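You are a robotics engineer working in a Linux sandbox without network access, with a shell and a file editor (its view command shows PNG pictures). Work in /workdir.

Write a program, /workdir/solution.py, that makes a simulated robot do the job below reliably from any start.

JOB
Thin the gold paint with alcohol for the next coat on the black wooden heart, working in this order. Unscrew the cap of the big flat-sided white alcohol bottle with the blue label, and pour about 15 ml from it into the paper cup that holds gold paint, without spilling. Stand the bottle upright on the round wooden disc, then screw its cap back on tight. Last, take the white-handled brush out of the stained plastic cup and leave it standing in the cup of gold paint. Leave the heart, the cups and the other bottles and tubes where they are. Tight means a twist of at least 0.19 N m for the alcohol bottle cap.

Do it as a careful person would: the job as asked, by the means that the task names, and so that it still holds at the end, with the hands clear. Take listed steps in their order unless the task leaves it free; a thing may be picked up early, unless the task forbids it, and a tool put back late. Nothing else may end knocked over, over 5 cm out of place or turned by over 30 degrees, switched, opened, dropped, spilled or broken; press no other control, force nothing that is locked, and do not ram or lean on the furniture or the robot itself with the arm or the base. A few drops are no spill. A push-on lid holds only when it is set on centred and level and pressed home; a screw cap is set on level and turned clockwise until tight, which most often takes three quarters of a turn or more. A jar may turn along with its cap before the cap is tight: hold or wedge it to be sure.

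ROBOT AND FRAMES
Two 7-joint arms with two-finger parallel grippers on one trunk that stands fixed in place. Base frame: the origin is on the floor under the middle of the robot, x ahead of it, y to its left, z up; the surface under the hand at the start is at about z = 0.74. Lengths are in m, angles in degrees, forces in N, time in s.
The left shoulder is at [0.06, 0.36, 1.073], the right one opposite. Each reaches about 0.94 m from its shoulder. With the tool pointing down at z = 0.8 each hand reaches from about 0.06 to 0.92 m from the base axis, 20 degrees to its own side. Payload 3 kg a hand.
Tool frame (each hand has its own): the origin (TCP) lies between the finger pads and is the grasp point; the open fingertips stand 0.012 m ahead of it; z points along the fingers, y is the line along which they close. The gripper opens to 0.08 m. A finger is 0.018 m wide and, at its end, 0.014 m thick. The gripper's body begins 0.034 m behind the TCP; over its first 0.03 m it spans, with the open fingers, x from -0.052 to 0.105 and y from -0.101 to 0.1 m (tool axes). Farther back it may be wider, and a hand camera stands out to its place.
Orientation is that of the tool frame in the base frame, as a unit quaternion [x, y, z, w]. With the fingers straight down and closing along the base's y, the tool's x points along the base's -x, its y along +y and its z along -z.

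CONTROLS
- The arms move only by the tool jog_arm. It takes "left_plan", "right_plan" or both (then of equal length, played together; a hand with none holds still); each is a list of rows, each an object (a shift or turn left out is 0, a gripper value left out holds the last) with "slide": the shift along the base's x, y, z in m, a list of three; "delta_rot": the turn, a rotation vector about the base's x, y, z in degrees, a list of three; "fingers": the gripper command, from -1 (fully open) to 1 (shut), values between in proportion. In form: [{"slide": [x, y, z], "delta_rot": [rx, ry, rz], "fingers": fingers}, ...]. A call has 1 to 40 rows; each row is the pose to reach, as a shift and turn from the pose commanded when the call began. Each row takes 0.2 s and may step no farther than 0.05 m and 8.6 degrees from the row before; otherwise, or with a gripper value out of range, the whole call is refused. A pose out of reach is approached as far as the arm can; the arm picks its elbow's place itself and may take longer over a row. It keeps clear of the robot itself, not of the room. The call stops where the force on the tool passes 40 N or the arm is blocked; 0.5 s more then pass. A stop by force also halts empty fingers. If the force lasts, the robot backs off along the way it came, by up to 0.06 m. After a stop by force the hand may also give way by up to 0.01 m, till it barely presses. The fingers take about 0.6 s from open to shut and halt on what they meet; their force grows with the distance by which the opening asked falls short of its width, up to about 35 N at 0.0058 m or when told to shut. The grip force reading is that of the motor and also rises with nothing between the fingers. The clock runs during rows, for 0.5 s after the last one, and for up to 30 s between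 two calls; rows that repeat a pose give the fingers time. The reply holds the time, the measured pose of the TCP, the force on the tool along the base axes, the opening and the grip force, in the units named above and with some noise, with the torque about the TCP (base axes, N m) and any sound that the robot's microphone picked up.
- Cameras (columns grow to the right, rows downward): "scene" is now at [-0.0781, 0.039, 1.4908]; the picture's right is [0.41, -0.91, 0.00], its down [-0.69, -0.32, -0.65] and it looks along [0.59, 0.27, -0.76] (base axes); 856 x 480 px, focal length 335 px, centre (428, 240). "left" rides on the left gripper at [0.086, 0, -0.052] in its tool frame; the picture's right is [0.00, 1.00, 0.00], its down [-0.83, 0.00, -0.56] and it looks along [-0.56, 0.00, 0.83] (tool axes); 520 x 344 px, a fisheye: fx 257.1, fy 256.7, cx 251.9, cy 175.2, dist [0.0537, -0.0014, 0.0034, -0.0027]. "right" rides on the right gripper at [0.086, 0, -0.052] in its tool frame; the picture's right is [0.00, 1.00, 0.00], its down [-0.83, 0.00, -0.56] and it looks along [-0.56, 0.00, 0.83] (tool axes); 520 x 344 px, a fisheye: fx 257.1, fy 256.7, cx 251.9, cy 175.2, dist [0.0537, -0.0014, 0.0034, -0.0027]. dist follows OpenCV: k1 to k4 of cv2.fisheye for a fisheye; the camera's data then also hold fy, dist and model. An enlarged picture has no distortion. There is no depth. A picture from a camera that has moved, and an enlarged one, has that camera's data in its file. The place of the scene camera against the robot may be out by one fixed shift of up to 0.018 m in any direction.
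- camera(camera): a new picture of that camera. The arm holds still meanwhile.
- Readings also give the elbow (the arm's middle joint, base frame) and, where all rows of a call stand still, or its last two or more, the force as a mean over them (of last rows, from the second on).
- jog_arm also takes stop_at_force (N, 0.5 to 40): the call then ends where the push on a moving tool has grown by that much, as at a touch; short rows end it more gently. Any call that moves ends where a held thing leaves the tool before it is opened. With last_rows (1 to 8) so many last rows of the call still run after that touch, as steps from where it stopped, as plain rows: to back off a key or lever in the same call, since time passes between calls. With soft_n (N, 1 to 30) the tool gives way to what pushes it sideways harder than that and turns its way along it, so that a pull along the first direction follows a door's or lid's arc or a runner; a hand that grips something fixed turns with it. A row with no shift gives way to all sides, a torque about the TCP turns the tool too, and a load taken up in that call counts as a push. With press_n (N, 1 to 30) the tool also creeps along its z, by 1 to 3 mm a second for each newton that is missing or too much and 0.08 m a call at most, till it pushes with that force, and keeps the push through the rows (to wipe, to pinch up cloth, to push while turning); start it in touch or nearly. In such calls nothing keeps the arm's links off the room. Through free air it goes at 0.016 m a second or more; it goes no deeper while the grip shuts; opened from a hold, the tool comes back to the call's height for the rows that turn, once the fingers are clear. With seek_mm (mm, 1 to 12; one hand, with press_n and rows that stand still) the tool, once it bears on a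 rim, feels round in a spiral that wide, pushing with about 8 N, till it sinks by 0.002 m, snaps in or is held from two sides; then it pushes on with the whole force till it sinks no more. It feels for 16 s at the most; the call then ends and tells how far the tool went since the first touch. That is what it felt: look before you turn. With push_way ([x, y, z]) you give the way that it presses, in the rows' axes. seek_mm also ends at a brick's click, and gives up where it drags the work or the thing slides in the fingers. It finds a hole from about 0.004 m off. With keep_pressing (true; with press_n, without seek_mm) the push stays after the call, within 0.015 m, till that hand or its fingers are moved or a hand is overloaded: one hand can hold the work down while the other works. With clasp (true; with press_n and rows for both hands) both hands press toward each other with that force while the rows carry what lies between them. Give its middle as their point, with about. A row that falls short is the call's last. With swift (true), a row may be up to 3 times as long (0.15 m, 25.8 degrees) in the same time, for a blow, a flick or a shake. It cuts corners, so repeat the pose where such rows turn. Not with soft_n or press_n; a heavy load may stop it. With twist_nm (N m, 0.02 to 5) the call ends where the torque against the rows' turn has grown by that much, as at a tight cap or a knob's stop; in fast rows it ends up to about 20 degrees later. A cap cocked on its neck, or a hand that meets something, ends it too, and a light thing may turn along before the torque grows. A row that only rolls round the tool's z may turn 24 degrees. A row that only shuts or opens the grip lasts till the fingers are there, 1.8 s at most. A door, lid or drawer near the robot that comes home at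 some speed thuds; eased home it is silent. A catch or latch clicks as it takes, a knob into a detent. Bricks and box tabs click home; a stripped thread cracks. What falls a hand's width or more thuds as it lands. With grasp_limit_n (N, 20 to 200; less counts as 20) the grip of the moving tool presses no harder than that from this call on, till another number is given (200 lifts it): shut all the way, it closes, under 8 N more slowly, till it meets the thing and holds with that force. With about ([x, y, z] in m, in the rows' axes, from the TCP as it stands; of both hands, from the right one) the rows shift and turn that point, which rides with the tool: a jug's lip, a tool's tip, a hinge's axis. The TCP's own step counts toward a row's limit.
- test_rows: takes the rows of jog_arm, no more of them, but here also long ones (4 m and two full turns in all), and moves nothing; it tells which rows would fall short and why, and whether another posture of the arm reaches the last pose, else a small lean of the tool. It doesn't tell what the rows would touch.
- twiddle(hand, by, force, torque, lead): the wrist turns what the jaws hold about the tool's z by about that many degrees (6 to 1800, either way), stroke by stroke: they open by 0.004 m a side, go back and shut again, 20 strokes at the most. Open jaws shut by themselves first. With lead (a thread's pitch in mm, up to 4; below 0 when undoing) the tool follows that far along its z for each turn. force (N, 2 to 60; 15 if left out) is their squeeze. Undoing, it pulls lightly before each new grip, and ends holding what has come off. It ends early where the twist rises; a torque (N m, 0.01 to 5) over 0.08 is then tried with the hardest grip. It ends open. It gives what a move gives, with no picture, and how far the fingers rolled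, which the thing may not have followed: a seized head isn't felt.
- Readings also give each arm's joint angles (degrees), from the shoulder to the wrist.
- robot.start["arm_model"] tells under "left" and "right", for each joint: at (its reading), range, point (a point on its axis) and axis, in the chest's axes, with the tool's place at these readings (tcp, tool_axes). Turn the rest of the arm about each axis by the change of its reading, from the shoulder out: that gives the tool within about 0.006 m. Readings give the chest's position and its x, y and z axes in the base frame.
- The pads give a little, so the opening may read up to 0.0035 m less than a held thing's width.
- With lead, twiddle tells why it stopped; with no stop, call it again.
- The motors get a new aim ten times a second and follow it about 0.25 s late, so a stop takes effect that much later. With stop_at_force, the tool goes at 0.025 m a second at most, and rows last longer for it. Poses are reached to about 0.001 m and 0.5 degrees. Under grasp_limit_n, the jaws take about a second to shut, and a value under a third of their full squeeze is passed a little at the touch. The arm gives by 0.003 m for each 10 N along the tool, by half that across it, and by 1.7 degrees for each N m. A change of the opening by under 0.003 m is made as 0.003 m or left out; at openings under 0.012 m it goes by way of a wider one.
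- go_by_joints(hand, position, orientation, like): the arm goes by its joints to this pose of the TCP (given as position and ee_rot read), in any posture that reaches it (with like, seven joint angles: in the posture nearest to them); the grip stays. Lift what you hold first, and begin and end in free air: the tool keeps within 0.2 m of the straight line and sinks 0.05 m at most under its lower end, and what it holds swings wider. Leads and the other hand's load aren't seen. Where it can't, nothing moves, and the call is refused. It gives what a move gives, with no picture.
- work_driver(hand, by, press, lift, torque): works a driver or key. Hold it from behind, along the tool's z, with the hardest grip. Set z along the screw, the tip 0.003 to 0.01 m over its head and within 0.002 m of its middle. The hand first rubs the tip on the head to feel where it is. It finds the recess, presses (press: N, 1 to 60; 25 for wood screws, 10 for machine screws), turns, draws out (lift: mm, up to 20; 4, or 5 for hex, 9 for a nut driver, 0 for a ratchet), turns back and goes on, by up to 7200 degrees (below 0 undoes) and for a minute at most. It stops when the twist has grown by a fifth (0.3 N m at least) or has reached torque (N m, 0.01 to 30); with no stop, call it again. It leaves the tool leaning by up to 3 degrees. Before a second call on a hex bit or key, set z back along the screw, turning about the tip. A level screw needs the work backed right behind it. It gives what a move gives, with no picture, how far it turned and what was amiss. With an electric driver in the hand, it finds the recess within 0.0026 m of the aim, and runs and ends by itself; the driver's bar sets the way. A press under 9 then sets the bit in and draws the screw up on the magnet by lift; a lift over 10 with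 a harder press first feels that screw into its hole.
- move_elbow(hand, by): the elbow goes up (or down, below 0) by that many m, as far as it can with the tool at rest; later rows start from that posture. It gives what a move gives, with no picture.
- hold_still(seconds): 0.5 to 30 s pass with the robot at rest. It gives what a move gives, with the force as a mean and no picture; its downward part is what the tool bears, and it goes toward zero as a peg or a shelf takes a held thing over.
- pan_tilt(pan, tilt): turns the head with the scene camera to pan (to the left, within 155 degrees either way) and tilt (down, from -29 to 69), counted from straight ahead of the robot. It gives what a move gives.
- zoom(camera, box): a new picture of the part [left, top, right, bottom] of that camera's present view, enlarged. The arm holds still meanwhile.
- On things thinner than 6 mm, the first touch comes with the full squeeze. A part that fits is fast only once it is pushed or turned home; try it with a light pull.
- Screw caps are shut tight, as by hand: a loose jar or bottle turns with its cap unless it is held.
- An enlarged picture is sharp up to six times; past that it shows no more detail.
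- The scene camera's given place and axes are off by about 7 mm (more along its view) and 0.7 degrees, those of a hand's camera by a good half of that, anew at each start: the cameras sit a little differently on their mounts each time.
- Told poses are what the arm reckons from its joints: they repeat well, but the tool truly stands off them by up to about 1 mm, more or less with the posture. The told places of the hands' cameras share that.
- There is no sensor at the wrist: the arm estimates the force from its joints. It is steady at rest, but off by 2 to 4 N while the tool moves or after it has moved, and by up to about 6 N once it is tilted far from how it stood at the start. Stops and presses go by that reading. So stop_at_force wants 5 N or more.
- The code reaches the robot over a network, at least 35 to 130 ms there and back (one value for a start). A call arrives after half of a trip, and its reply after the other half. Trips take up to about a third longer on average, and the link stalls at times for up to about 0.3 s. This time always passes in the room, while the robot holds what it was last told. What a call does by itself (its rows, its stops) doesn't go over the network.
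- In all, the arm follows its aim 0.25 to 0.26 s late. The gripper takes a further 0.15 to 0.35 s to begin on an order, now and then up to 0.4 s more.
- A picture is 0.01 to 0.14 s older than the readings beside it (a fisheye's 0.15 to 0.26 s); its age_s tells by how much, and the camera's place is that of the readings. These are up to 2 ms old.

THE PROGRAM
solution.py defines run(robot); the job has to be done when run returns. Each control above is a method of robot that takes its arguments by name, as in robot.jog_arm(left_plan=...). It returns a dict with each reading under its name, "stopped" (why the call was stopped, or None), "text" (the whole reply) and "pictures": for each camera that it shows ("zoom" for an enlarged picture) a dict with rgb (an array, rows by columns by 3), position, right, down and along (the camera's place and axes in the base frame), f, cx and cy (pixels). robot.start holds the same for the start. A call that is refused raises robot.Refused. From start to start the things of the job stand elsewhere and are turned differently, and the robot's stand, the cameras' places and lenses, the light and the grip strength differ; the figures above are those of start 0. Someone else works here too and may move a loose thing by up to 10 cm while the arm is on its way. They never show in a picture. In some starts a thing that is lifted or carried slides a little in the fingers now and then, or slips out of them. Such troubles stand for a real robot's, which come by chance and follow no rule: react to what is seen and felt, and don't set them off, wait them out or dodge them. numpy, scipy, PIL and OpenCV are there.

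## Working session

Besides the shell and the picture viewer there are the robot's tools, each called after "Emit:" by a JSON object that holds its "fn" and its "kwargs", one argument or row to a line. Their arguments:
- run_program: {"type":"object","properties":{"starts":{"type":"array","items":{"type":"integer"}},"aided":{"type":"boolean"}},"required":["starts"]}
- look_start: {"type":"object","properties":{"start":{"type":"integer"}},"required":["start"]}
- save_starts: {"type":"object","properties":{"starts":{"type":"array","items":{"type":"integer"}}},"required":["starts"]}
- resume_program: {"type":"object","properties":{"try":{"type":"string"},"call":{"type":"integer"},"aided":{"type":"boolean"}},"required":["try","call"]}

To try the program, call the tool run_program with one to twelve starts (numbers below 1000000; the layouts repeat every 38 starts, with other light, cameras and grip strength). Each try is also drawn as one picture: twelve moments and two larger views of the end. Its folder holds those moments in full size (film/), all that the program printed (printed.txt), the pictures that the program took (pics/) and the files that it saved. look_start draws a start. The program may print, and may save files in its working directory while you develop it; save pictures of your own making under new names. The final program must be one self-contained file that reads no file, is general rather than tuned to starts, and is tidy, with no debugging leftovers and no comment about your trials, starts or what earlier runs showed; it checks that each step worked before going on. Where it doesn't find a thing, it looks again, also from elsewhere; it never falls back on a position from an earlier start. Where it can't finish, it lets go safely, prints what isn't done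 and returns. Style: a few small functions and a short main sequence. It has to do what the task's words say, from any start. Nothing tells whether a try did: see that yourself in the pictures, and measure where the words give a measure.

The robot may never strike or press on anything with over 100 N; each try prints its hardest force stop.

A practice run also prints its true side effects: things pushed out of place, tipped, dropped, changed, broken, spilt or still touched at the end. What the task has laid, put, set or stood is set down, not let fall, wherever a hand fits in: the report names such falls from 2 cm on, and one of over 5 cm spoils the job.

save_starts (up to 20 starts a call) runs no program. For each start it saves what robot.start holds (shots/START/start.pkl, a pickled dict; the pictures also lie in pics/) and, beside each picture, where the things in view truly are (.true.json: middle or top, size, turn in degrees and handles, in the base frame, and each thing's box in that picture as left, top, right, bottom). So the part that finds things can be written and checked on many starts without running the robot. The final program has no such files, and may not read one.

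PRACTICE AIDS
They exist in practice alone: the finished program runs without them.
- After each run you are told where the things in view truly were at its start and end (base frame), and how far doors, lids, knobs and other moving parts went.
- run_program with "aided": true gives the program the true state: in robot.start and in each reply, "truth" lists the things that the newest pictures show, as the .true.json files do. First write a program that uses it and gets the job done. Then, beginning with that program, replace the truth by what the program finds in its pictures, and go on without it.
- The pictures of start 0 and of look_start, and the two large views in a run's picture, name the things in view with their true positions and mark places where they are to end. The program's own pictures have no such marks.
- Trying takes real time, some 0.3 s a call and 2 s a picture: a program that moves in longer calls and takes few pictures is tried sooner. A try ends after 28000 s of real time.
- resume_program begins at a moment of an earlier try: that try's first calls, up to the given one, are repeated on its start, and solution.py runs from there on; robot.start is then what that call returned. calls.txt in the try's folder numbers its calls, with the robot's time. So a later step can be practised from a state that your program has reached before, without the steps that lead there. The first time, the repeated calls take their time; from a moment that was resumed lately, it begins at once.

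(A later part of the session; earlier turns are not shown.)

```bash
cd /workdir; cat src/25_view.py src/28_things.py src/29_calibrate.py
```

```text
# ---------------------------------------------------------------- pictures

FAR = 9.0


def blur(image, sigma):
    return cv2.GaussianBlur(image, (0, 0), sigma)


class View:
    """A picture of a hand camera, and the way between its pixels and the base frame."""

    def __init__(self, picture, arm):
        self.arm, self.tool = arm, arm.pose
        axes = Rotation.from_matrix(np.column_stack([picture[k] for k in ('right', 'down', 'along')]))
        self.nominal = pose((self.tool @ CAMERA)[:3, 3], axes.as_matrix())
        self.focal = np.array([picture['f'], picture.get('fy') or picture['f']])
        self.centre = np.array([picture['cx'], picture['cy']]) - 0.5
        self.lens = np.array(picture['dist']) if picture.get('model') == 'fisheye' else None
        self.rgb = np.ascontiguousarray(picture['rgb'], np.uint8)
        self.depth = self.free_depth()

    @property
    def colour(self):
        return np.float32(self.rgb)

    @property
    def grey(self):
        return self.colour.mean(2)

    @property
    def clear(self):
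        return np.float32(self.depth == FAR)

    def soft(self):
        return blur(self.colour, 0.7 if self.lens is not None else 1.0)

    @property
    def pose(self):
        return self.nominal @ self.arm.mount

    @property
    def eye(self):
        return self.pose[:3, 3]

    def project(self, points):
        T = self.pose
        local = (points - T[:3, 3]) @ T[:3, :3]
        across = np.hypot(local[..., 0], local[..., 1]) + 1e-9
        angle = np.minimum(np.arctan2(across, local[..., 2]), 1.5)
        reach = np.tan(angle) if self.lens is None else angle * np.polyval([*self.lens[::-1], 1], angle ** 2)
        return self.centre + self.focal * local[..., :2] * (reach / across)[..., None]

    def bearings(self, pixels):
        """Directions of these pixels in the camera's own frame."""
        flat = (pixels - self.centre) / self.focal
        reach = np.linalg.norm(flat, axis=-1, keepdims=True) + 1e-9
        angle = np.arctan(reach)
        for _ in range(0 if self.lens is None else 8):
            angle = reach / np.polyval([*self.lens[::-1], 1], angle ** 2)
        return np.concatenate([flat / reach * np.sin(angle), np.cos(angle)], -1)

    def sample(self, image, points):
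        """What image holds where the points (n, m, 3) appear; 0 outside the picture."""
        return cv2.remap(image, self.project(points).astype(np.float32), None, cv2.INTER_LINEAR)

    def enlarged(self, point, radius):
        """A new, enlarged picture of what lies within radius of the point."""
        size = np.array(self.depth.shape[::-1])
        half = np.clip(self.focal[0] * radius / np.linalg.norm(point - self.eye), 44, size.min() / 2 - 1)
        middle = np.clip(self.project(point), half, size - half)
        box = [int(v) for v in (*middle - half, *middle + half)]
        return View(self.arm.robot.zoom(camera=self.arm.side, box=box)['pictures']['zoom'], self.arm)

    def papery(self):
        """1 where the picture is bright and has no colour of its own."""
        light = blur(self.colour, 1)
        return ((light.min(2) > 0.8 * light.max(2)) & (light.mean(2) > 0.7 * np.percentile(self.grey, 95))
                & (light.mean(2) > 130)).astype(np.float32)

    def white(self):
        paper = self.colour[self.papery() * self.clear > 0]
        return np.median(paper, 0) if len(paper) > 500 else np.float32(200)

    def shades(self, points):
        """The colours at these points (n, m, 3), as shares of the paper's white."""
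        return self.sample(self.soft, points) / self.white

    def free_depth(self):
        """How far each pixel sees before the robot or the lens's rim covers the room."""
        depth = np.zeros(self.rgb.shape[:2], np.float32)
        depth[2:-2, 2:-2] = FAR
        if self.lens is not None:
            depth[self.bearings(np.moveaxis(np.indices(depth.shape)[::-1], 0, -1))[..., 2] < 0.52] = 0
        for *centre, radius in np.vstack([self.arm.other.bulk(load=NO_LOAD) + [0, 0, 0, 0.004], self.arm.outline()]):
            along = unit(centre - self.eye)
            if along @ self.pose[:3, 2] > 0.3:
                across = unit(np.cross(along, [0.3, 0.5, 0.1]))
                edge = self.project(centre + ring(radius, count=12) @ [across, np.cross(along, across), along])
                depth = np.minimum(depth, cv2.fillConvexPoly(np.full_like(depth, FAR), np.clip(edge, -9999, 9999).astype(np.int32),
                                                             np.linalg.norm(centre - self.eye) - radius / 2))
        return depth


# ---------------------------------------------------------------- the things of the job

def slab(half_x, half_y, height):
    """A level oblong with rounded corners."""
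    circle = ring(1, count=48)
    return np.sign(circle) * np.abs(circle) ** 0.4 * [half_x, half_y, 0] + height * UP


def drum(radius, low, high):
    return np.vstack([ring(radius, low), ring(radius, high)])


class Thing:
    """A thing of known shape. Its outlines in a picture are those of its convex parts."""

    parts = ()           # point sets in the thing's own frame
    solids = ()          # upright blocks that hold it: half sizes x and y, corner radius, foot, top
    balls = NO_LOAD      # balls that cover it while it is carried
    free = (0, 1)        # what a fit may change: shifts x, y, z, then turns about x, y, z
    circle = None        # radius and height of the level circle by which it is spotted
    floor = TABLE        # the height of what it stands on
    yaws = (0,)          # the turns in which it looks different
    play = 0.001         # how far the cameras may differ about its outline while it is held

    def __init__(self, where=np.eye(4)):
        self.pose = where

    @property
    def place(self):
        return self.pose[:3, 3]

    @property
    def top(self):
        return self.pose[:3] @ [0, 0, self.circle[1], 1]

    def carried(self, grasp):
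        return np.column_stack([apply(grasp, self.balls[:, :3]), self.balls[:, 3]])

    def distance(self, points):
        local, gaps = (points - self.place) @ self.pose[:3, :3], []
        for half_x, half_y, corner, foot, top in self.solids:
            out = np.maximum(np.abs(local - UP * (foot + top) / 2) - [half_x - corner, half_y - corner, (top - foot) / 2], 0)
            gaps.append(np.hypot(np.maximum(np.hypot(out[..., 0], out[..., 1]) - corner, 0), out[..., 2]))
        return np.min(gaps, 0)

    def outline(self, view, count=48):
        """Points (own frame) on the outlines that this view shows, and the outlines' normals in the picture."""
        points, normals, covers = [], [], []
        for part in self.parts:
            pixels, local = view.project(apply(self.pose, part)), apply(np.linalg.inv(view.pose) @ self.pose, part)
            hull = cv2.convexHull(np.float32(local[:, :2] / np.maximum(local[:, 2:], 0.01)), returnPoints=False)[:, 0]
            hull = np.append(hull, hull[0])
            run = np.append(0, np.cumsum(np.linalg.norm(np.diff(pixels[hull], axis=0), axis=1)))
            steps = np.linspace(0, run[-1], count, endpoint=False)
            on = np.stack([np.interp(steps, run, column) for column in part[hull].T], 1)
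            pixels = view.project(apply(self.pose, on))
            shown = [all(cv2.pointPolygonTest(cover, tuple(p), True) < -1 for cover in covers) for p in pixels]
            points.append(on[shown])
            normals.append(unit(np.roll(pixels, 1, 0) - np.roll(pixels, -1, 0))[shown, ::-1] * [-1, 1])
            if np.ptp(part[:, 2]) > 0:
                covers.append(pixels.astype(np.float32))
        return np.vstack(points), np.vstack(normals)

    def edges(self, view, reach):
        """Outline points, their normals, the nearest good edge of each within reach (m), and its weight."""
        points, normals = self.outline(view)
        pixels = view.project(apply(self.pose, points))
        ranges = np.linalg.norm(apply(self.pose, points) - view.eye, axis=1)
        scale = view.focal[0] / np.linalg.norm(self.place - view.eye)
        step = max(0.5, reach * scale / 12)
        span = np.arange(-15, 16) * step
        lines = (pixels[:, None] + span[:, None] * normals[:, None]).astype(np.float32)
        seen = cv2.remap(view.depth, lines, None, cv2.INTER_NEAREST).min(1) > ranges
        profile = cv2.remap(view.soft, lines, None, cv2.INTER_LINEAR)
        slope = np.linalg.norm(ndimage.gaussian_filter1d(profile, 1, axis=1, order=1, mode='nearest'), axis=2)
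        slope /= min(step, 1) * (profile.mean((1, 2))[:, None] + 20)
        peak = (slope == ndimage.maximum_filter1d(slope, 3, axis=1))
        merit = (peak * slope / (slope + 0.06) * np.exp(-0.5 * (span / max(reach * scale * 0.6, 1.2)) ** 2))[:, 1:-1]
        best, rows = merit.argmax(1) + 1, np.arange(len(points))
        a, b, c = (slope[rows, best + k] for k in (-1, 0, 1))
        offset = span[best] + step * ((c - a) / np.maximum(4 * b - 2 * a - 2 * c, 1e-6)).clip(-1, 1)
        weight = b ** 2 / (b ** 2 + 0.02 ** 2) * (merit.max(1) > 0)
        return points[seen], normals[seen], (pixels + offset[:, None] * normals)[seen], weight[seen], scale

    def likeliest(self, poses, views):
        """These poses in the order of how many edges the outlines meet in them."""
        def support(where):
            self.pose = where
            return np.concatenate([self.edges(view, 0.002)[3] for view in views] + [np.zeros(20)]).mean()
        return sorted(poses, key=support, reverse=True)

    def fit(self, views, reach, jaws=None):
        """Move the thing till its outlines lie on edges of the views; tells what share of them then does.

        What the views hardly show stays as it was. Between the jaws of a tool in that pose, it can only slide and pivot."""
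        free, frame = (list(self.free), self.pose) if jaws is None else ([0, 2, 4], jaws)
        start, x = self.pose, np.zeros(len(free))

        def moved(x):
            change = np.zeros(6)
            change[free] = x
            return frame @ pose(change[:3] / 1000) @ turn(*change[3:]) @ np.linalg.inv(frame) @ start

        def misses(x):
            T, out = moved(x), []
            for view, points, normals, edge, weight, scale in found:
                off = ((view.project(apply(T, points)) - edge) * normals).sum(1)
                out.append(np.column_stack([off, 0.1 * scale * apply(T - start, points)]) / max(reach * scale / 3, 0.5))
            return np.vstack(out)

        for reach in np.geomspace(reach, 0.001 if jaws is None else self.play, 6):
            found = [(view, *self.edges(view, reach)) for view in views]
            weight = np.concatenate([each[4] for each in found])
            if len(weight) < 12:
                return 0.0
            for _ in range(3):
                now = misses(x)
                trust = weight[:, None] / np.hypot(1, now[:, :1])
                slopes = np.stack([(trust * (misses(x + step) - now)).ravel() for step in np.eye(len(x))], 1)
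                x = x - np.linalg.lstsq(slopes, (trust * now).ravel(), rcond=None)[0]
            self.pose = moved(x)
        return np.mean(weight * (np.abs(misses(x)[:, 0]) < 1.5))

    def examine(self, views, place):
        """Fit the thing to the views, standing near this place; tells how well it fits."""
        heading = np.degrees(np.arctan2(self.pose[1, 0], self.pose[0, 0]))
        self.pose = self.likeliest([pose(place) @ turn(z=heading + yaw) for yaw in self.yaws], views)[0]
        return self.fit(views, 0.004)


class Pads(Thing):
    """The dark pads of the open fingers."""
    CORNERS = np.array([(6.5, 40, 12), (6.5, 50.5, 12), (9.3, 48.8, -4.2), (9.3, 40, -4.2)]) / 1000
    parts = [np.vstack([CORNERS, CORNERS * [-1, 1, 1]])]
    parts += [parts[0] * [1, -1, 1]]
    free = (0, 1, 2)


class Disc(Thing):
    name = 'wooden disc'
    parts = [ring(0.05, 0.006)]
    solids = [(0.05, 0.05, 0.05, 0, 0.006)]
    circle = (0.05, 0.006)

    def coloured(self, red, green, blue):
        return red > 0.55 and 0.12 < 1 - blue / red < 0.5

    def bears(self, thing):
        return np.linalg.norm(thing.place - self.top) < 0.018


class Vessel(Thing):
    """A cup in which the brush may lean; its heading is then that of the brush."""
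    rest = None          # the pose of the leaning brush
    brush = None

    def examine(self, views, place):
        share = super().examine(views, place)
        return min(share, self.brush.lean_in(self, views)) if self.brush else share


class Cup(Vessel):
    name = 'cup of gold paint'
    parts = [ring(0.0255, 0.055)]
    solids = [(0.0285, 0.0285, 0.0285, 0, 0.056)]
    circle = (0.0255, 0.055)
    rest = pose([-0.012, 0, 0.004]) @ turn(y=30)
    paint = None         # its content before the pouring

    def coloured(self, red, green, blue):
        return red < 0.8 and red - blue > 0.35 * red and green - blue > 0.12 * red

    def content(self, view):
        """Millilitres in the cup, from a new picture: the liquid shows brighter than the far wall above it."""
        view = view.enlarged(self.top - 0.01 * UP, 0.045)
        heights = np.arange(0.006, 0.046, 0.00025)
        radii = 0.0188 + 0.113 * heights
        away = np.arctan2(*(self.place - view.eye)[1::-1]) + np.radians(np.arange(-55, 56, 2.5))
        wall = self.place + np.dstack(np.broadcast_arrays(np.outer(radii, np.cos(away)), np.outer(radii, np.sin(away)), heights[:, None]))
        mouth = wall + (view.eye - wall) * (self.top[2] - wall[..., 2:]) / (view.eye[2] - wall[..., 2:])
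        fall = -ndimage.gaussian_filter1d(np.log(view.sample(view.soft, wall) + 8).mean(2), 3, axis=0, order=1)
        level = np.ma.median(np.ma.array(fall, mask=np.linalg.norm(mouth - self.top, axis=2) > 0.0215), 1).filled(0).argmax()
        return 1e6 * np.pi / 3 / 0.113 * (radii[level] ** 3 - 0.0188 ** 3)


class Brush(Thing):
    """Its frame begins at the tip of the hairs and runs up the black ferrule and the white handle."""
    name = 'brush'
    parts = [np.vstack([drum(0.0038, 0.069, 0.14), ring(0.002, 0.16)]), drum(0.0032, 0.044, 0.069)]
    solids = [(0.004, 0.004, 0.004, 0, 0.16)]
    balls = np.array([(0, 0, z, 0.006) for z in np.arange(0.004, 0.16, 0.014)])
    circle = (0.0, 0.16)
    free = (0, 1, 2, 3, 4)

    def brightness(self, views, heights):
        axis = apply(self.pose, np.outer(heights, UP))[None]
        return np.median([view.shades(axis)[0].min(1) for view in views], 0)

    def likeness(self, views):
        """How much brighter the handle shows than its black end."""
        light = self.brightness(views, [0.052, 0.06, 0.086, 0.1, 0.115, 0.13])
        return light[2:].min() - light[:2].min()

    def fit(self, views, reach, jaws=None):
        """As for any thing; the step from black to white then tells its place along its length."""
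        share, shifts = super().fit(views, reach, jaws), np.arange(-0.04, 0.041, 0.001)
        steps = np.correlate(self.brightness(views, 0.069 + shifts), [-1] * 10 + [0] + [1] * 10) / 10
        self.pose = self.pose @ pose(UP * shifts[10 + steps.argmax()])
        return share * min(steps.max() / 0.2, 1)

    def lean_in(self, cup, views):
        """Find the brush leaning on the rim of this cup; tells how well it shows there."""
        poses = np.array([pose(cup.place) @ turn(z=bearing) @ cup.rest for bearing in range(0, 360, 4)])
        likeness = np.array([Brush(where).likeness(views) for where in poses])
        self.pose = self.likeliest(poses[likeness >= min(likeness.max(), 0.12)], views)[0]
        cup.pose = self.pose @ np.linalg.inv(cup.rest)
        share = super().fit(views, 0.003)
        self.pose = self.pose @ pose(UP * ((cup.pose @ cup.rest)[2, 3] - self.place[2]) / self.pose[2, 2])
        return min(share, 2 * self.likeness(views))


class Tumbler(Vessel):
    name = 'stained cup with the brush'
    parts = [ring(0.0272, 0.061)]
    solids = [(0.028, 0.028, 0.028, 0, 0.062)]
    circle = (0.0272, 0.061)
    rest = pose([-0.014, 0, 0.0047]) @ turn(y=30)

    def coloured(self, red, green, blue):
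        return 0.3 < red < 0.9 and 0.65 * red < green < 1.05 * red and blue > 0.9 * green


class Cap(Thing):
    name = 'cap'
    parts = [ring(0.0138, 0.015), drum(0.0145, 0, 0.014)]
    solids = [(0.0145, 0.0145, 0.0145, 0, 0.015)]
    balls = np.array([(0, 0, 0.0075, 0.016)])
    circle = (0.0142, 0.014)

    def coloured(self, red, green, blue):
        return min(red, green, blue) > max(0.5, 0.85 * max(red, green, blue))


class Bottle(Thing):
    name = 'alcohol bottle'
    BODY = np.vstack([slab(0.038, 0.0255, 0.002), slab(0.038, 0.0255, 0.1265), ring(0.013, 0.149)])
    LABELS = [np.array([(x, y, z) for x in (-0.029, 0.029) for z in (0.012, 0.111)]) for y in (-0.0255, 0.0255)]
    CAPPED = [part + 0.154 * UP for part in Cap.parts] + [BODY]
    OPEN = [ring(0.0104, 0.166), drum(0.0114, 0.15, 0.166), BODY, *LABELS]
    solids = [(0.038, 0.0255, 0.01, 0, 0.128), (0.027, 0.02, 0.012, 0.128, 0.143), (0.0145, 0.0145, 0.0145, 0.143, 0.169)]
    balls = np.array([(x, y, z, 0.013) for x in (-0.026, 0, 0.026) for y in (-0.0135, 0.0135)
                      for z in np.linspace(0.011, 0.117, 6)] + [(0, 0, 0.128, 0.022), (0, 0, 0.156, 0.014)])
    free = (0, 1, 5)
    yaws = range(-90, 90, 10)
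    play = 0.003
    capped = True

    @property
    def parts(self):
        return self.CAPPED if self.capped else self.OPEN

    @property
    def circle(self):
        return (0.0142, 0.168) if self.capped else (0.0104, 0.166)

    def coloured(self, red, green, blue):
        return Cap.coloured(self, red, green, blue) if self.capped else max(red, green, blue) < 0.75


# ---------------------------------------------------------------- calibration of the hand cameras

def pad_sighting(views):
    """Where the TCP is told to be and where the finger pads show it, both from the camera."""
    view = copy.copy(views[0])
    view.rgb = np.percentile([v.rgb for v in views], 75, axis=0)
    view.soft = blur(view.colour, 0.7)
    view.depth = np.full_like(view.depth, FAR)
    points, normals = Pads(view.tool).outline(view)
    shifts = np.array(list(itertools.product(np.arange(-0.015, 0.016, 0.0015), repeat=3)))
    pixels = view.project(apply(view.tool, points + shifts[:, None]))
    dark, bright = (cv2.remap(np.log(view.grey + 20), (pixels + k * normals).astype(np.float32), None, cv2.INTER_LINEAR)
                    for k in (-3, 3))
    pads = Pads(view.tool @ pose(shifts[(bright - dark).sum(1).argmax()]))
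    pads.fit([view], 0.002)
    return apply(np.linalg.inv(view.pose), np.array([view.tool[:3, 3], pads.place]))


def matched_rays(views):
    """For pairs of views, the bearings of the features that show in both."""
    sift, found, pairs = cv2.SIFT_create(contrastThreshold=0.02), [], []
    for view in views:
        large, mask = (cv2.resize(a.astype(np.uint8), None, fx=2, fy=2) for a in (view.grey, view.clear))
        keys, looks = sift.detectAndCompute(large, mask)
        if len(keys) > 8:
            found.append((view, view.bearings(cv2.KeyPoint_convert(keys) / 2 - 0.375), looks))
    for (a, rays_a, looks_a), (b, rays_b, looks_b) in itertools.combinations(found, 2):
        if 0.1 < np.linalg.norm(a.eye - b.eye) < 0.5:
            i = np.array([(m.queryIdx, m.trainIdx) for m, n in cv2.BFMatcher().knnMatch(looks_a, looks_b, 2)
                          if m.distance < 0.75 * n.distance], int).reshape(-1, 2)
            pairs.append((a, b, rays_a[i[:, 0]], rays_b[i[:, 1]]))
    return pairs


def calibrate(views, arms):
    """Find how the cameras truly sit: their place from the pads, their turn from matched features."""
    sightings = [pad_sighting([view for view in views if view.arm is arm]) for arm in arms]
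    pairs = matched_rays(views)

    def misses(x):
        for arm, (told, seen), spin in zip(arms, sightings, x.reshape(-1, 3)):
            arm.mount = pose(told) @ turn(*spin) @ pose(-seen)
        out = []
        for a, b, rays_a, rays_b in pairs:
            p, q, base = rays_a @ a.pose[:3, :3].T, rays_b @ b.pose[:3, :3].T, b.eye - a.eye
            m, n = np.cross(base, p), np.cross(base, q)
            out.append(np.degrees((m * q).sum(1) / np.sqrt((m * m + n * n).sum(1))))
        return np.concatenate(out)

    x = np.zeros(3 * len(arms))
    for gate in (1.5, 0.5, 0.25):
        near = np.abs(misses(x)) < gate
        x = optimize.least_squares(lambda x: np.append(misses(x)[near], x / 10), x, loss='cauchy', f_scale=gate / 5).x
    misses(x)
```

```bash
cd /workdir; cat src/30_room.py src/35_survey.py src/40_handling.py
```

```text
# ---------------------------------------------------------------- the map of the room

def level_grid(centre, reach, height, step=0.002):
    a = np.arange(-reach, reach + step / 2, step)
    return np.stack(np.broadcast_arrays(centre[0] + a[:, None], centre[1] + a, height), -1)


def stereo(views, step=0.002):
    """Points on the edges that three nearby views show, found by sweeping a level plane."""
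    eye, flats = views[0].eye, []
    grid = level_grid(eye, 0.62, TABLE, step)
    for view in views:
        flat = np.log(view.sample(view.colour, grid) + 12).mean(2)
        clear = cv2.erode(view.sample(view.clear, grid), np.ones((11, 11)))
        flats.append((blur(flat, 0.8) - blur(flat, 3), clear))
    first, seen = flats[0]
    energy, gains = blur(first * first, 2.2), np.arange(0.3, 2.5, 0.025)
    match = np.zeros((len(gains), *first.shape), np.float32)
    for (k, gain), (view, images) in itertools.product(enumerate(gains), zip(views[1:], flats[1:])):
        base = view.eye - eye
        scale = (view.eye[2] - TABLE) / (eye[2] - TABLE + base[2] * gain)
        x, y = base[:2] * (1 - scale * gain) / step + (1 - scale) * (len(grid) - 1) / 2
        other, clear = (cv2.warpAffine(image, np.array([[scale, 0, y], [0, scale, x]]), first.shape,
                                       flags=cv2.INTER_LINEAR | cv2.WARP_INVERSE_MAP) for image in images)
        match[k] += clear * blur(first * other, 2.2) / np.sqrt(energy * blur(other * other, 2.2) + 1e-12) / 2
    best = (match == match.max(0)).argmax(0).clip(1, len(gains) - 2)[None]
    a, b, c = (np.take_along_axis(match, best + k, 0)[0] for k in (-1, 0, 1))
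    for k in range(-4, 5):
        np.put_along_axis(match, (best + k).clip(0, len(gains) - 1), -1, 0)
    gain = gains[best[0]] + 0.025 * ((c - a) / np.maximum(4 * b - 2 * a - 2 * c, 1e-6)).clip(-1, 1)
    good = (b > 0.85) & (1 - match.max(0) > 2.5 * (1 - b)) & (seen > 0.99)
    good &= (energy > 0.004 ** 2) & (first ** 2 > 0.5 * energy)
    return eye + (grid - eye)[good] / gain[good][:, None]


def sights(stations, points):
    """How many of the stations have each point (n, m, 3) in all their views."""
    return sum(np.min([view.sample(view.clear, points) for view in views], 0) for views in stations)


def agreed(stations):
    """The stereo points that another station found as well, or that no other one could see."""
    clouds, kept = [stereo(views) for views in stations], []
    for i, cloud in enumerate(clouds):
        others = spatial.cKDTree(np.vstack(clouds[:i] + clouds[i + 1:]))
        shared = np.isfinite(others.query(cloud, [4], distance_upper_bound=0.012)[0][:, 0])
        rest = stations[:i] + stations[i + 1:]
        alone = np.concatenate([sights(rest, part[None])[0] for part in np.array_split(cloud, 9)]) < 0.5
        kept.append(cloud[shared | alone])
    return np.vstack(kept)


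class Room:
    """Distance to what stands on and round the table: a height map, and shapes for the things of the job."""

    STEP = 0.006
    CELLS = level_grid([0.6, 0], 0.96, TABLE, STEP)
    UNSEEN = 1.0

    def __init__(self):
        self.things = []
        self.paper = np.zeros(self.CELLS.shape[:2], bool)
        self.set_height(np.full(self.paper.shape, self.UNSEEN))

    def index(self, points):
        return (points - self.CELLS[0, 0])[..., :3] / self.STEP

    def set_height(self, height):
        """Take this height map. Bare walls don't show in it, so the arms keep to the robot's width or near the job."""
        self.height = height
        levels = np.arange(TABLE, 1.15, self.STEP, dtype=np.float32)
        across = self.STEP * np.array([cv2.distanceTransform(np.uint8(height <= max(level, TABLE + 0.014)), cv2.DIST_L2, 0) for level in levels])
        self.field = np.dstack([np.hypot(across[:k + 1], level - levels[:k + 1, None, None]).min(0) for k, level in enumerate(levels)])
        self.sides = {side: np.clip(max((sign * thing.place[1] + 0.7 for thing in self.things), default=0), 0.62, 0.85)
                      for side, sign in (('left', 1), ('right', -1))}

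    def distance(self, points, skip=()):
        gap = ndimage.map_coordinates(self.field, np.moveaxis(self.index(points), -1, 0), order=1, mode='nearest')
        gap = np.minimum(gap, np.minimum(self.sides['left'] - points[..., 1], self.sides['right'] + points[..., 1]))
        for thing in self.things:
            if thing not in skip:
                gap = np.minimum(gap, thing.distance(points))
        return gap

    def survey(self, stations):
        """Map what the stations show."""
        self.points = agreed(stations)
        seen = sum(views[0].sample(views[0].clear, self.CELLS) for views in stations)
        self.white = sum(views[0].sample(views[0].clear * views[0].papery(), self.CELLS) for views in stations)
        self.paper = (self.white > 0.6 * seen) & (seen > 1.5)
        self.known = (sights(stations, self.CELLS + 0.18 * UP) > 0.5) | ndimage.maximum_filter(self.paper, 21)
        self.erase(*self.things)

    def erase(self, *things):
        """Leave these things out of the height map, for their own shapes stand for them."""
        for thing in things:
            height = self.points[:, 2] - TABLE
            beneath = thing.distance(self.points - np.outer(height, UP))
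            own = (beneath < np.where(height < 0.035, 0.02, 0.003)) | (thing.distance(self.points) < np.where(height > 0.09, 0.035, 0.012))
            self.points = self.points[~own]
            self.white[thing.distance(self.CELLS) < 0.02] = 1
        i, j = self.index(self.points).round().astype(int).clip(0, len(self.paper) - 1).T[:2]
        top = np.zeros(self.paper.shape)
        np.maximum.at(top, (i, j), np.maximum(self.points[:, 2], TABLE))
        top[(self.white > 0.5) & (top == 0)] = TABLE
        nearest = ndimage.distance_transform_edt(top == 0, return_distances=False, return_indices=True)
        height = np.where(top > 0, top, ndimage.maximum_filter(top, 5)[tuple(nearest)])
        self.set_height(np.where(self.known, height, np.maximum(height, self.UNSEEN)))

    def spots(self, radius, arms, skip=(), count=90):
        """Some places on the bare table, near enough to these arms, with this much room round them."""
        places = self.CELLS[ndimage.distance_transform_edt(self.paper) * self.STEP > min(radius, 0.05)]
        for arm in arms:
            places = places[np.linalg.norm(places - arm.points[0], axis=1) < 0.94]
        return RNG.permutation(places[self.distance(places + 0.02 * UP, skip) > radius])[:count]


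# ---------------------------------------------------------------- finding the things

def station(arm):
    """Three pictures from places a little apart."""
    home, views = arm.pose, [arm.picture()]
    for shift in ([-0.05, 0, 0], [0, 0.05 * arm.sign * np.sign(0.36 - arm.sign * home[1, 3]), 0]):
        arm.move(pose(shift) @ home, speed=0.25)
        views.append(arm.picture())
    return views


def tour(arm, count=9):
    """Stations that between them show all that this arm reaches, each part several times."""
    cells = level_grid([0.64, arm.sign * 0.3], 0.44, TABLE + 0.17, 0.04).reshape(-1, 3)
    cells = cells[np.linalg.norm(cells - arm.points[0], axis=1) < 1.08]
    eyes = np.array([(x, arm.sign * y, 1.24) for x in (0.28, 0.46, 0.64, 0.8) for y in (0.1, 0.32, 0.54)])
    leans = np.vstack([np.zeros(3), ring(0.2, count=6)]) - 0.5 * UP
    tools = aimed(np.repeat(eyes, len(leans), 0), (eyes[:, None] + leans).reshape(-1, 3), range(0, 360, 45))
    scores, postures = arm.postures(tools[:, None], need=0.02, seeds=4)
    probe = arm.picture()
    shown = probe.sample(cv2.erode(probe.clear, np.ones((41, 41))), apply(probe.tool @ np.linalg.inv(tools), cells))
    shown *= np.linalg.norm(cells - (tools @ CAMERA)[:, None, :3, 3], axis=2) < 0.5
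    wanted, stations = np.ones(len(cells)), []
    for _ in range(count):
        gain = shown @ wanted
        i = arm.travel(0.15 * scores + gain / gain[np.isfinite(scores)].max(), postures)
        stations.append(station(arm))
        wanted *= 1 - 0.7 * shown[i]
        scores[np.abs(tools - tools[i]).max((1, 2)) < 0.4] -= 2
    return stations


def circles(views, radius, height, centre, reach, step=0.002):
    """Where level circles of this radius show at this height: places, strengths and the colours within."""
    grid = level_grid(centre, reach, height, step)
    total, oblique = np.zeros((*grid.shape[:2], 6), np.float32), 1.45 if len(views) > 2 else 3
    for view in views:
        weight = cv2.erode(view.sample(view.clear, grid), np.ones((5, 5)))
        weight *= (np.linalg.norm(grid - view.eye, axis=2) < oblique * (view.eye[2] - height)) / (view.eye[2] - height)
        flat = view.shades(grid)
        gx, gy = (cv2.Sobel(np.log(flat + 0.1), cv2.CV_32F, *d, scale=1 / 8) for d in ((0, 1), (1, 0)))
        power = (gx * gx + gy * gy).sum(2) + 0.015 ** 2
        slopes = [(gx * gx - gy * gy).sum(2) / power, (2 * gx * gy).sum(2) / power]
        total += weight[..., None] * np.dstack([np.ones_like(power), *slopes, flat])
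    x, y, _ = np.moveaxis(level_grid([0, 0], round(radius / step + 3) * step, 0, step), 2, 0)
    rim, angle = np.exp(-0.5 * ((np.hypot(x, y) - radius) / step * 1.5) ** 2), 2 * np.arctan2(y, x)
    seen, a, b = (cv2.filter2D(total[..., i], -1, k * rim / rim.sum())
                  for i, k in enumerate((1, np.cos(angle), np.sin(angle))))
    strength = (a + b) / (np.maximum(seen, 0) + 3)
    within = cv2.filter2D(total, -1, 1.0 * (np.hypot(x, y) < 0.7 * radius))
    peaks = (strength == ndimage.maximum_filter(strength, 9)) & (strength > 0.15)
    order = np.argsort(-strength[peaks])
    return grid[peaks][order], strength[peaks][order], (within[peaks][:, 3:] / (within[peaks][:, :1] + 1e-6) + 1e-6)[order]


def find(thing, views, centre, reach):
    """Place the thing where these views show it, within reach of centre; tells whether they do."""
    radius, height = thing.circle
    height, close = height + thing.floor, reach < 0.02
    spots = [(place, strength) for place, strength, colour in zip(*circles(views, radius, height, centre, reach + radius))
             if (close or thing.coloured(*colour)) and np.linalg.norm((place - centre)[:2]) < reach]
    results = []
    for place, strength in spots[:8]:
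        if strength > 0.6 * spots[0][1]:
            shown = [view for view in views if view.sample(view.clear, place[None, None]) > 0.5]
            near = sorted(shown or views, key=lambda view: np.linalg.norm(view.eye - place))[:8]
            trial = copy.deepcopy(thing)
            share = trial.examine(near, place - UP * thing.circle[1])
            results.append((share * strength, share, near, place))
    _, share, near, place = max(results, key=lambda result: result[0], default=(0, 0, None, None))
    return share > (0.2 if close else 0.35) and thing.examine(near, place - UP * thing.circle[1]) > 0


def survey(arms, things):
    """Look the table over with both hand cameras; find the things and map the rest."""
    stations, missing = [], things
    for _ in range(2):
        fresh = []
        for arm in arms:
            arm.other.park()
            fresh += tour(arm)
        stations += fresh
        calibrate([views[0] for views in fresh], arms)
        views = [view for views in fresh for view in views[:2]]
        missing = [thing for thing in missing if not find(thing, views, np.array([0.62, 0, 0]), 0.64)]
        if not missing:
            return arms[0].room.survey(stations)
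    raise Trouble(f'the {missing[0].name} is nowhere to be seen')


# ---------------------------------------------------------------- looking, picking up and putting down

def search(thing, arm, views):
    """Find a thing that is not where it was: in the views at hand, else from above and ever farther round."""
    centre = thing.top
    arms = [each for each in (arm, arm.other) if each.held is None] or [arm]
    for reach, slopes, reaches in ((0.13, (65, 85), (0.3, 0.4)), (0.2, (50, 65, 80), (0.36, 0.46)), (0.45, (55, 75), (0.5,))):
        find(thing, views, centre, reach)
        arm, (scores, ways) = max(((arm, arm.vantages(centre, slopes=slopes, reaches=reaches)) for arm in arms),
                                  key=lambda choice: choice[1][0].max())
        views = []
        for _ in range(3):
            if np.isfinite(scores).any():
                arm.travel(scores, ways)
                views.append(arm.picture())
                eyes = (arm.forward(ways[:, 0])[0] @ CAMERA)[:, :3, 3]
                scores[np.linalg.norm(eyes - views[-1].eye, axis=1) < 0.12] = -np.inf
        if views and find(thing, views, centre, reach):
            arm.room.erase(thing)
            return arm.park()
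    raise Trouble(f'the {thing.name} is nowhere to be seen')


def unmoved(thing, arm):
    """Look whether the thing is still about where it was; either way, its pose is brought up to date."""
    before, views = thing.pose, arm.look(thing)
    if find(thing, views, thing.place, 0.012) and np.linalg.norm(difference(before, thing.pose)[1]) < 12:
        return True
    search(thing, arm, views)
    return False


def watchable(scores, vantages_for, count=3):
    """Weigh the best few ways by how well the other hand can watch them; tells their merits and that hand's vantages."""
    merits, vantages = np.full(len(scores), -np.inf), {}
    for i in ranked(scores, 60):
        if np.isfinite(merits).sum() < count:
            vantages[i] = vantages_for(i)
            merits[i] = scores[i] + 0.3 * vantages[i][0].max()
    return merits, vantages


def approach(arm, thing, paths, watched=False, merits=0, **how):
    """Go to the start of the best of these tool paths (in the thing's frame); tells which.

    From there the thing is seen to be in place, by this hand or, if watched, by the other one."""
    for _ in range(4):
        arm.other.park()
        scores, ways = arm.postures(thing.pose @ paths, **{'skip': [thing], **how})
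        scores += merits
        if watched:
            scores, vantages = watchable(scores, lambda i: arm.other.vantages(thing.top, partner=arm.bulk(ways[i])))
        i = arm.travel(scores, ways)
        if watched:
            arm.other.travel(*vantages[i])
        if unmoved(thing, arm.other if watched else arm):
            return i
    raise Trouble(f'the {thing.name} does not stay in its place')


def from_above(tools, heights=(0.06, 0)):
    """Paths that pass straight over each of these tool poses at these heights."""
    return np.stack([raised(tools, height) for height in heights], 1)


def standing(places, step=20):
    """Upright poses at these places, in all headings."""
    return np.array([pose(place) @ turn(z=yaw) for place in np.atleast_2d(places) for yaw in range(0, 360, step)])


def best_carrier(arms, thing, grips, paths, places, merits, opening):
    """The arm that best takes the thing along one of the paths and on to one of the places, and each grip's worth for that."""
    choices = []
    for arm in arms:
        scores = arm.postures(thing.pose @ paths, 0.007, 20, skip=[thing], opening=opening)[0]
        onward = np.full(len(grips), -np.inf)
        for i in ranked(scores, 30):
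            ends = arm.postures(from_above(places @ grips[i]), 0.012, 6, skip=[thing], opening=opening)[0]
            onward[i] = np.minimum(ends, merits).max()
        choices.append(((scores + onward).max(), arm, onward))
    return max(choices, key=lambda choice: choice[0])[1:]


def grasp(arm, thing, width):
    """Shut the jaws on the thing; they bring its axis to the middle between them."""
    if abs(arm.grip(0) - width + 0.0008) > 0.003:
        raise Trouble(f'the fingers miss the {thing.name}')
    arm.hold(thing)
    axis = arm.grasp[:3, 2]
    arm.grasp = turn(*np.degrees(np.cross(axis, axis * [1, 0, 1]))) @ arm.grasp
    arm.grasp[1, 3] = 0


def lift(arm, height):
    """Lift what the hand holds, gently at first."""
    start = arm.pose
    if arm.move(raised(start, 0.015), speed=0.02) or arm.move(raised(start, height), speed=0.08):
        raise Trouble(f'the {arm.side} hand is stopped as it lifts')


def slid(arm, *views):
    """See with its own camera, and in these views, how the held thing now sits in the hand; tells how far it has moved."""
    thing, before, views = arm.held, arm.held.pose, [arm.picture(), *views]
    starts = [raised(arm.pose @ turn(y=pivot) @ arm.grasp, -depth) for pivot in range(-15, 16, 3) for depth in np.arange(0, 0.064, 0.004)]
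    fits = []
    for start in [before, *thing.likeliest(starts, views)[:5]]:
        thing.pose = start
        fits.append((thing.fit(views, thing.play + 0.002, arm.pose) + 0.03 * (start is before), thing.pose))
    after = max(fits, key=lambda fit: fit[0])[1]
    shift = np.linalg.norm(apply(after - before, np.outer([0, thing.circle[1]], UP)), axis=1).max()
    thing.pose = after if shift > 0.004 else before
    arm.hold(thing)
    return shift if shift > 0.004 else 0.0


def set_down(arm, place, opening):
    """From above, lower what the hand holds to this pose, and let go once it bears on something."""
    thing, tool = arm.held, place @ np.linalg.inv(arm.grasp)
    arm.move(raised(tool, 0.06), raised(tool, 0.04), speed=0.06)
    if not arm.lower(0.055):
        raise Trouble(f'the {thing.name} finds nothing to stand on')
    arm.release(opening)
    thing.pose, thing.floor = place, place[2, 3]


def put_away(arm, places, opening, merits=0):
    """Carry what the hand holds to the best of these poses, set it down and draw back."""
    scores, ways = arm.postures(from_above(places @ np.linalg.inv(arm.grasp)), seeds=12, opening=opening)
    set_down(arm, places[arm.travel(scores + merits, ways)], opening)
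    withdraw(arm)


def withdraw(arm):
    """Draw the open hand back and up from what it held, and park it."""
    arm.move(raised(arm.pose @ pose(UP * -0.04), 0.03), speed=0.06)
    arm.park()
```

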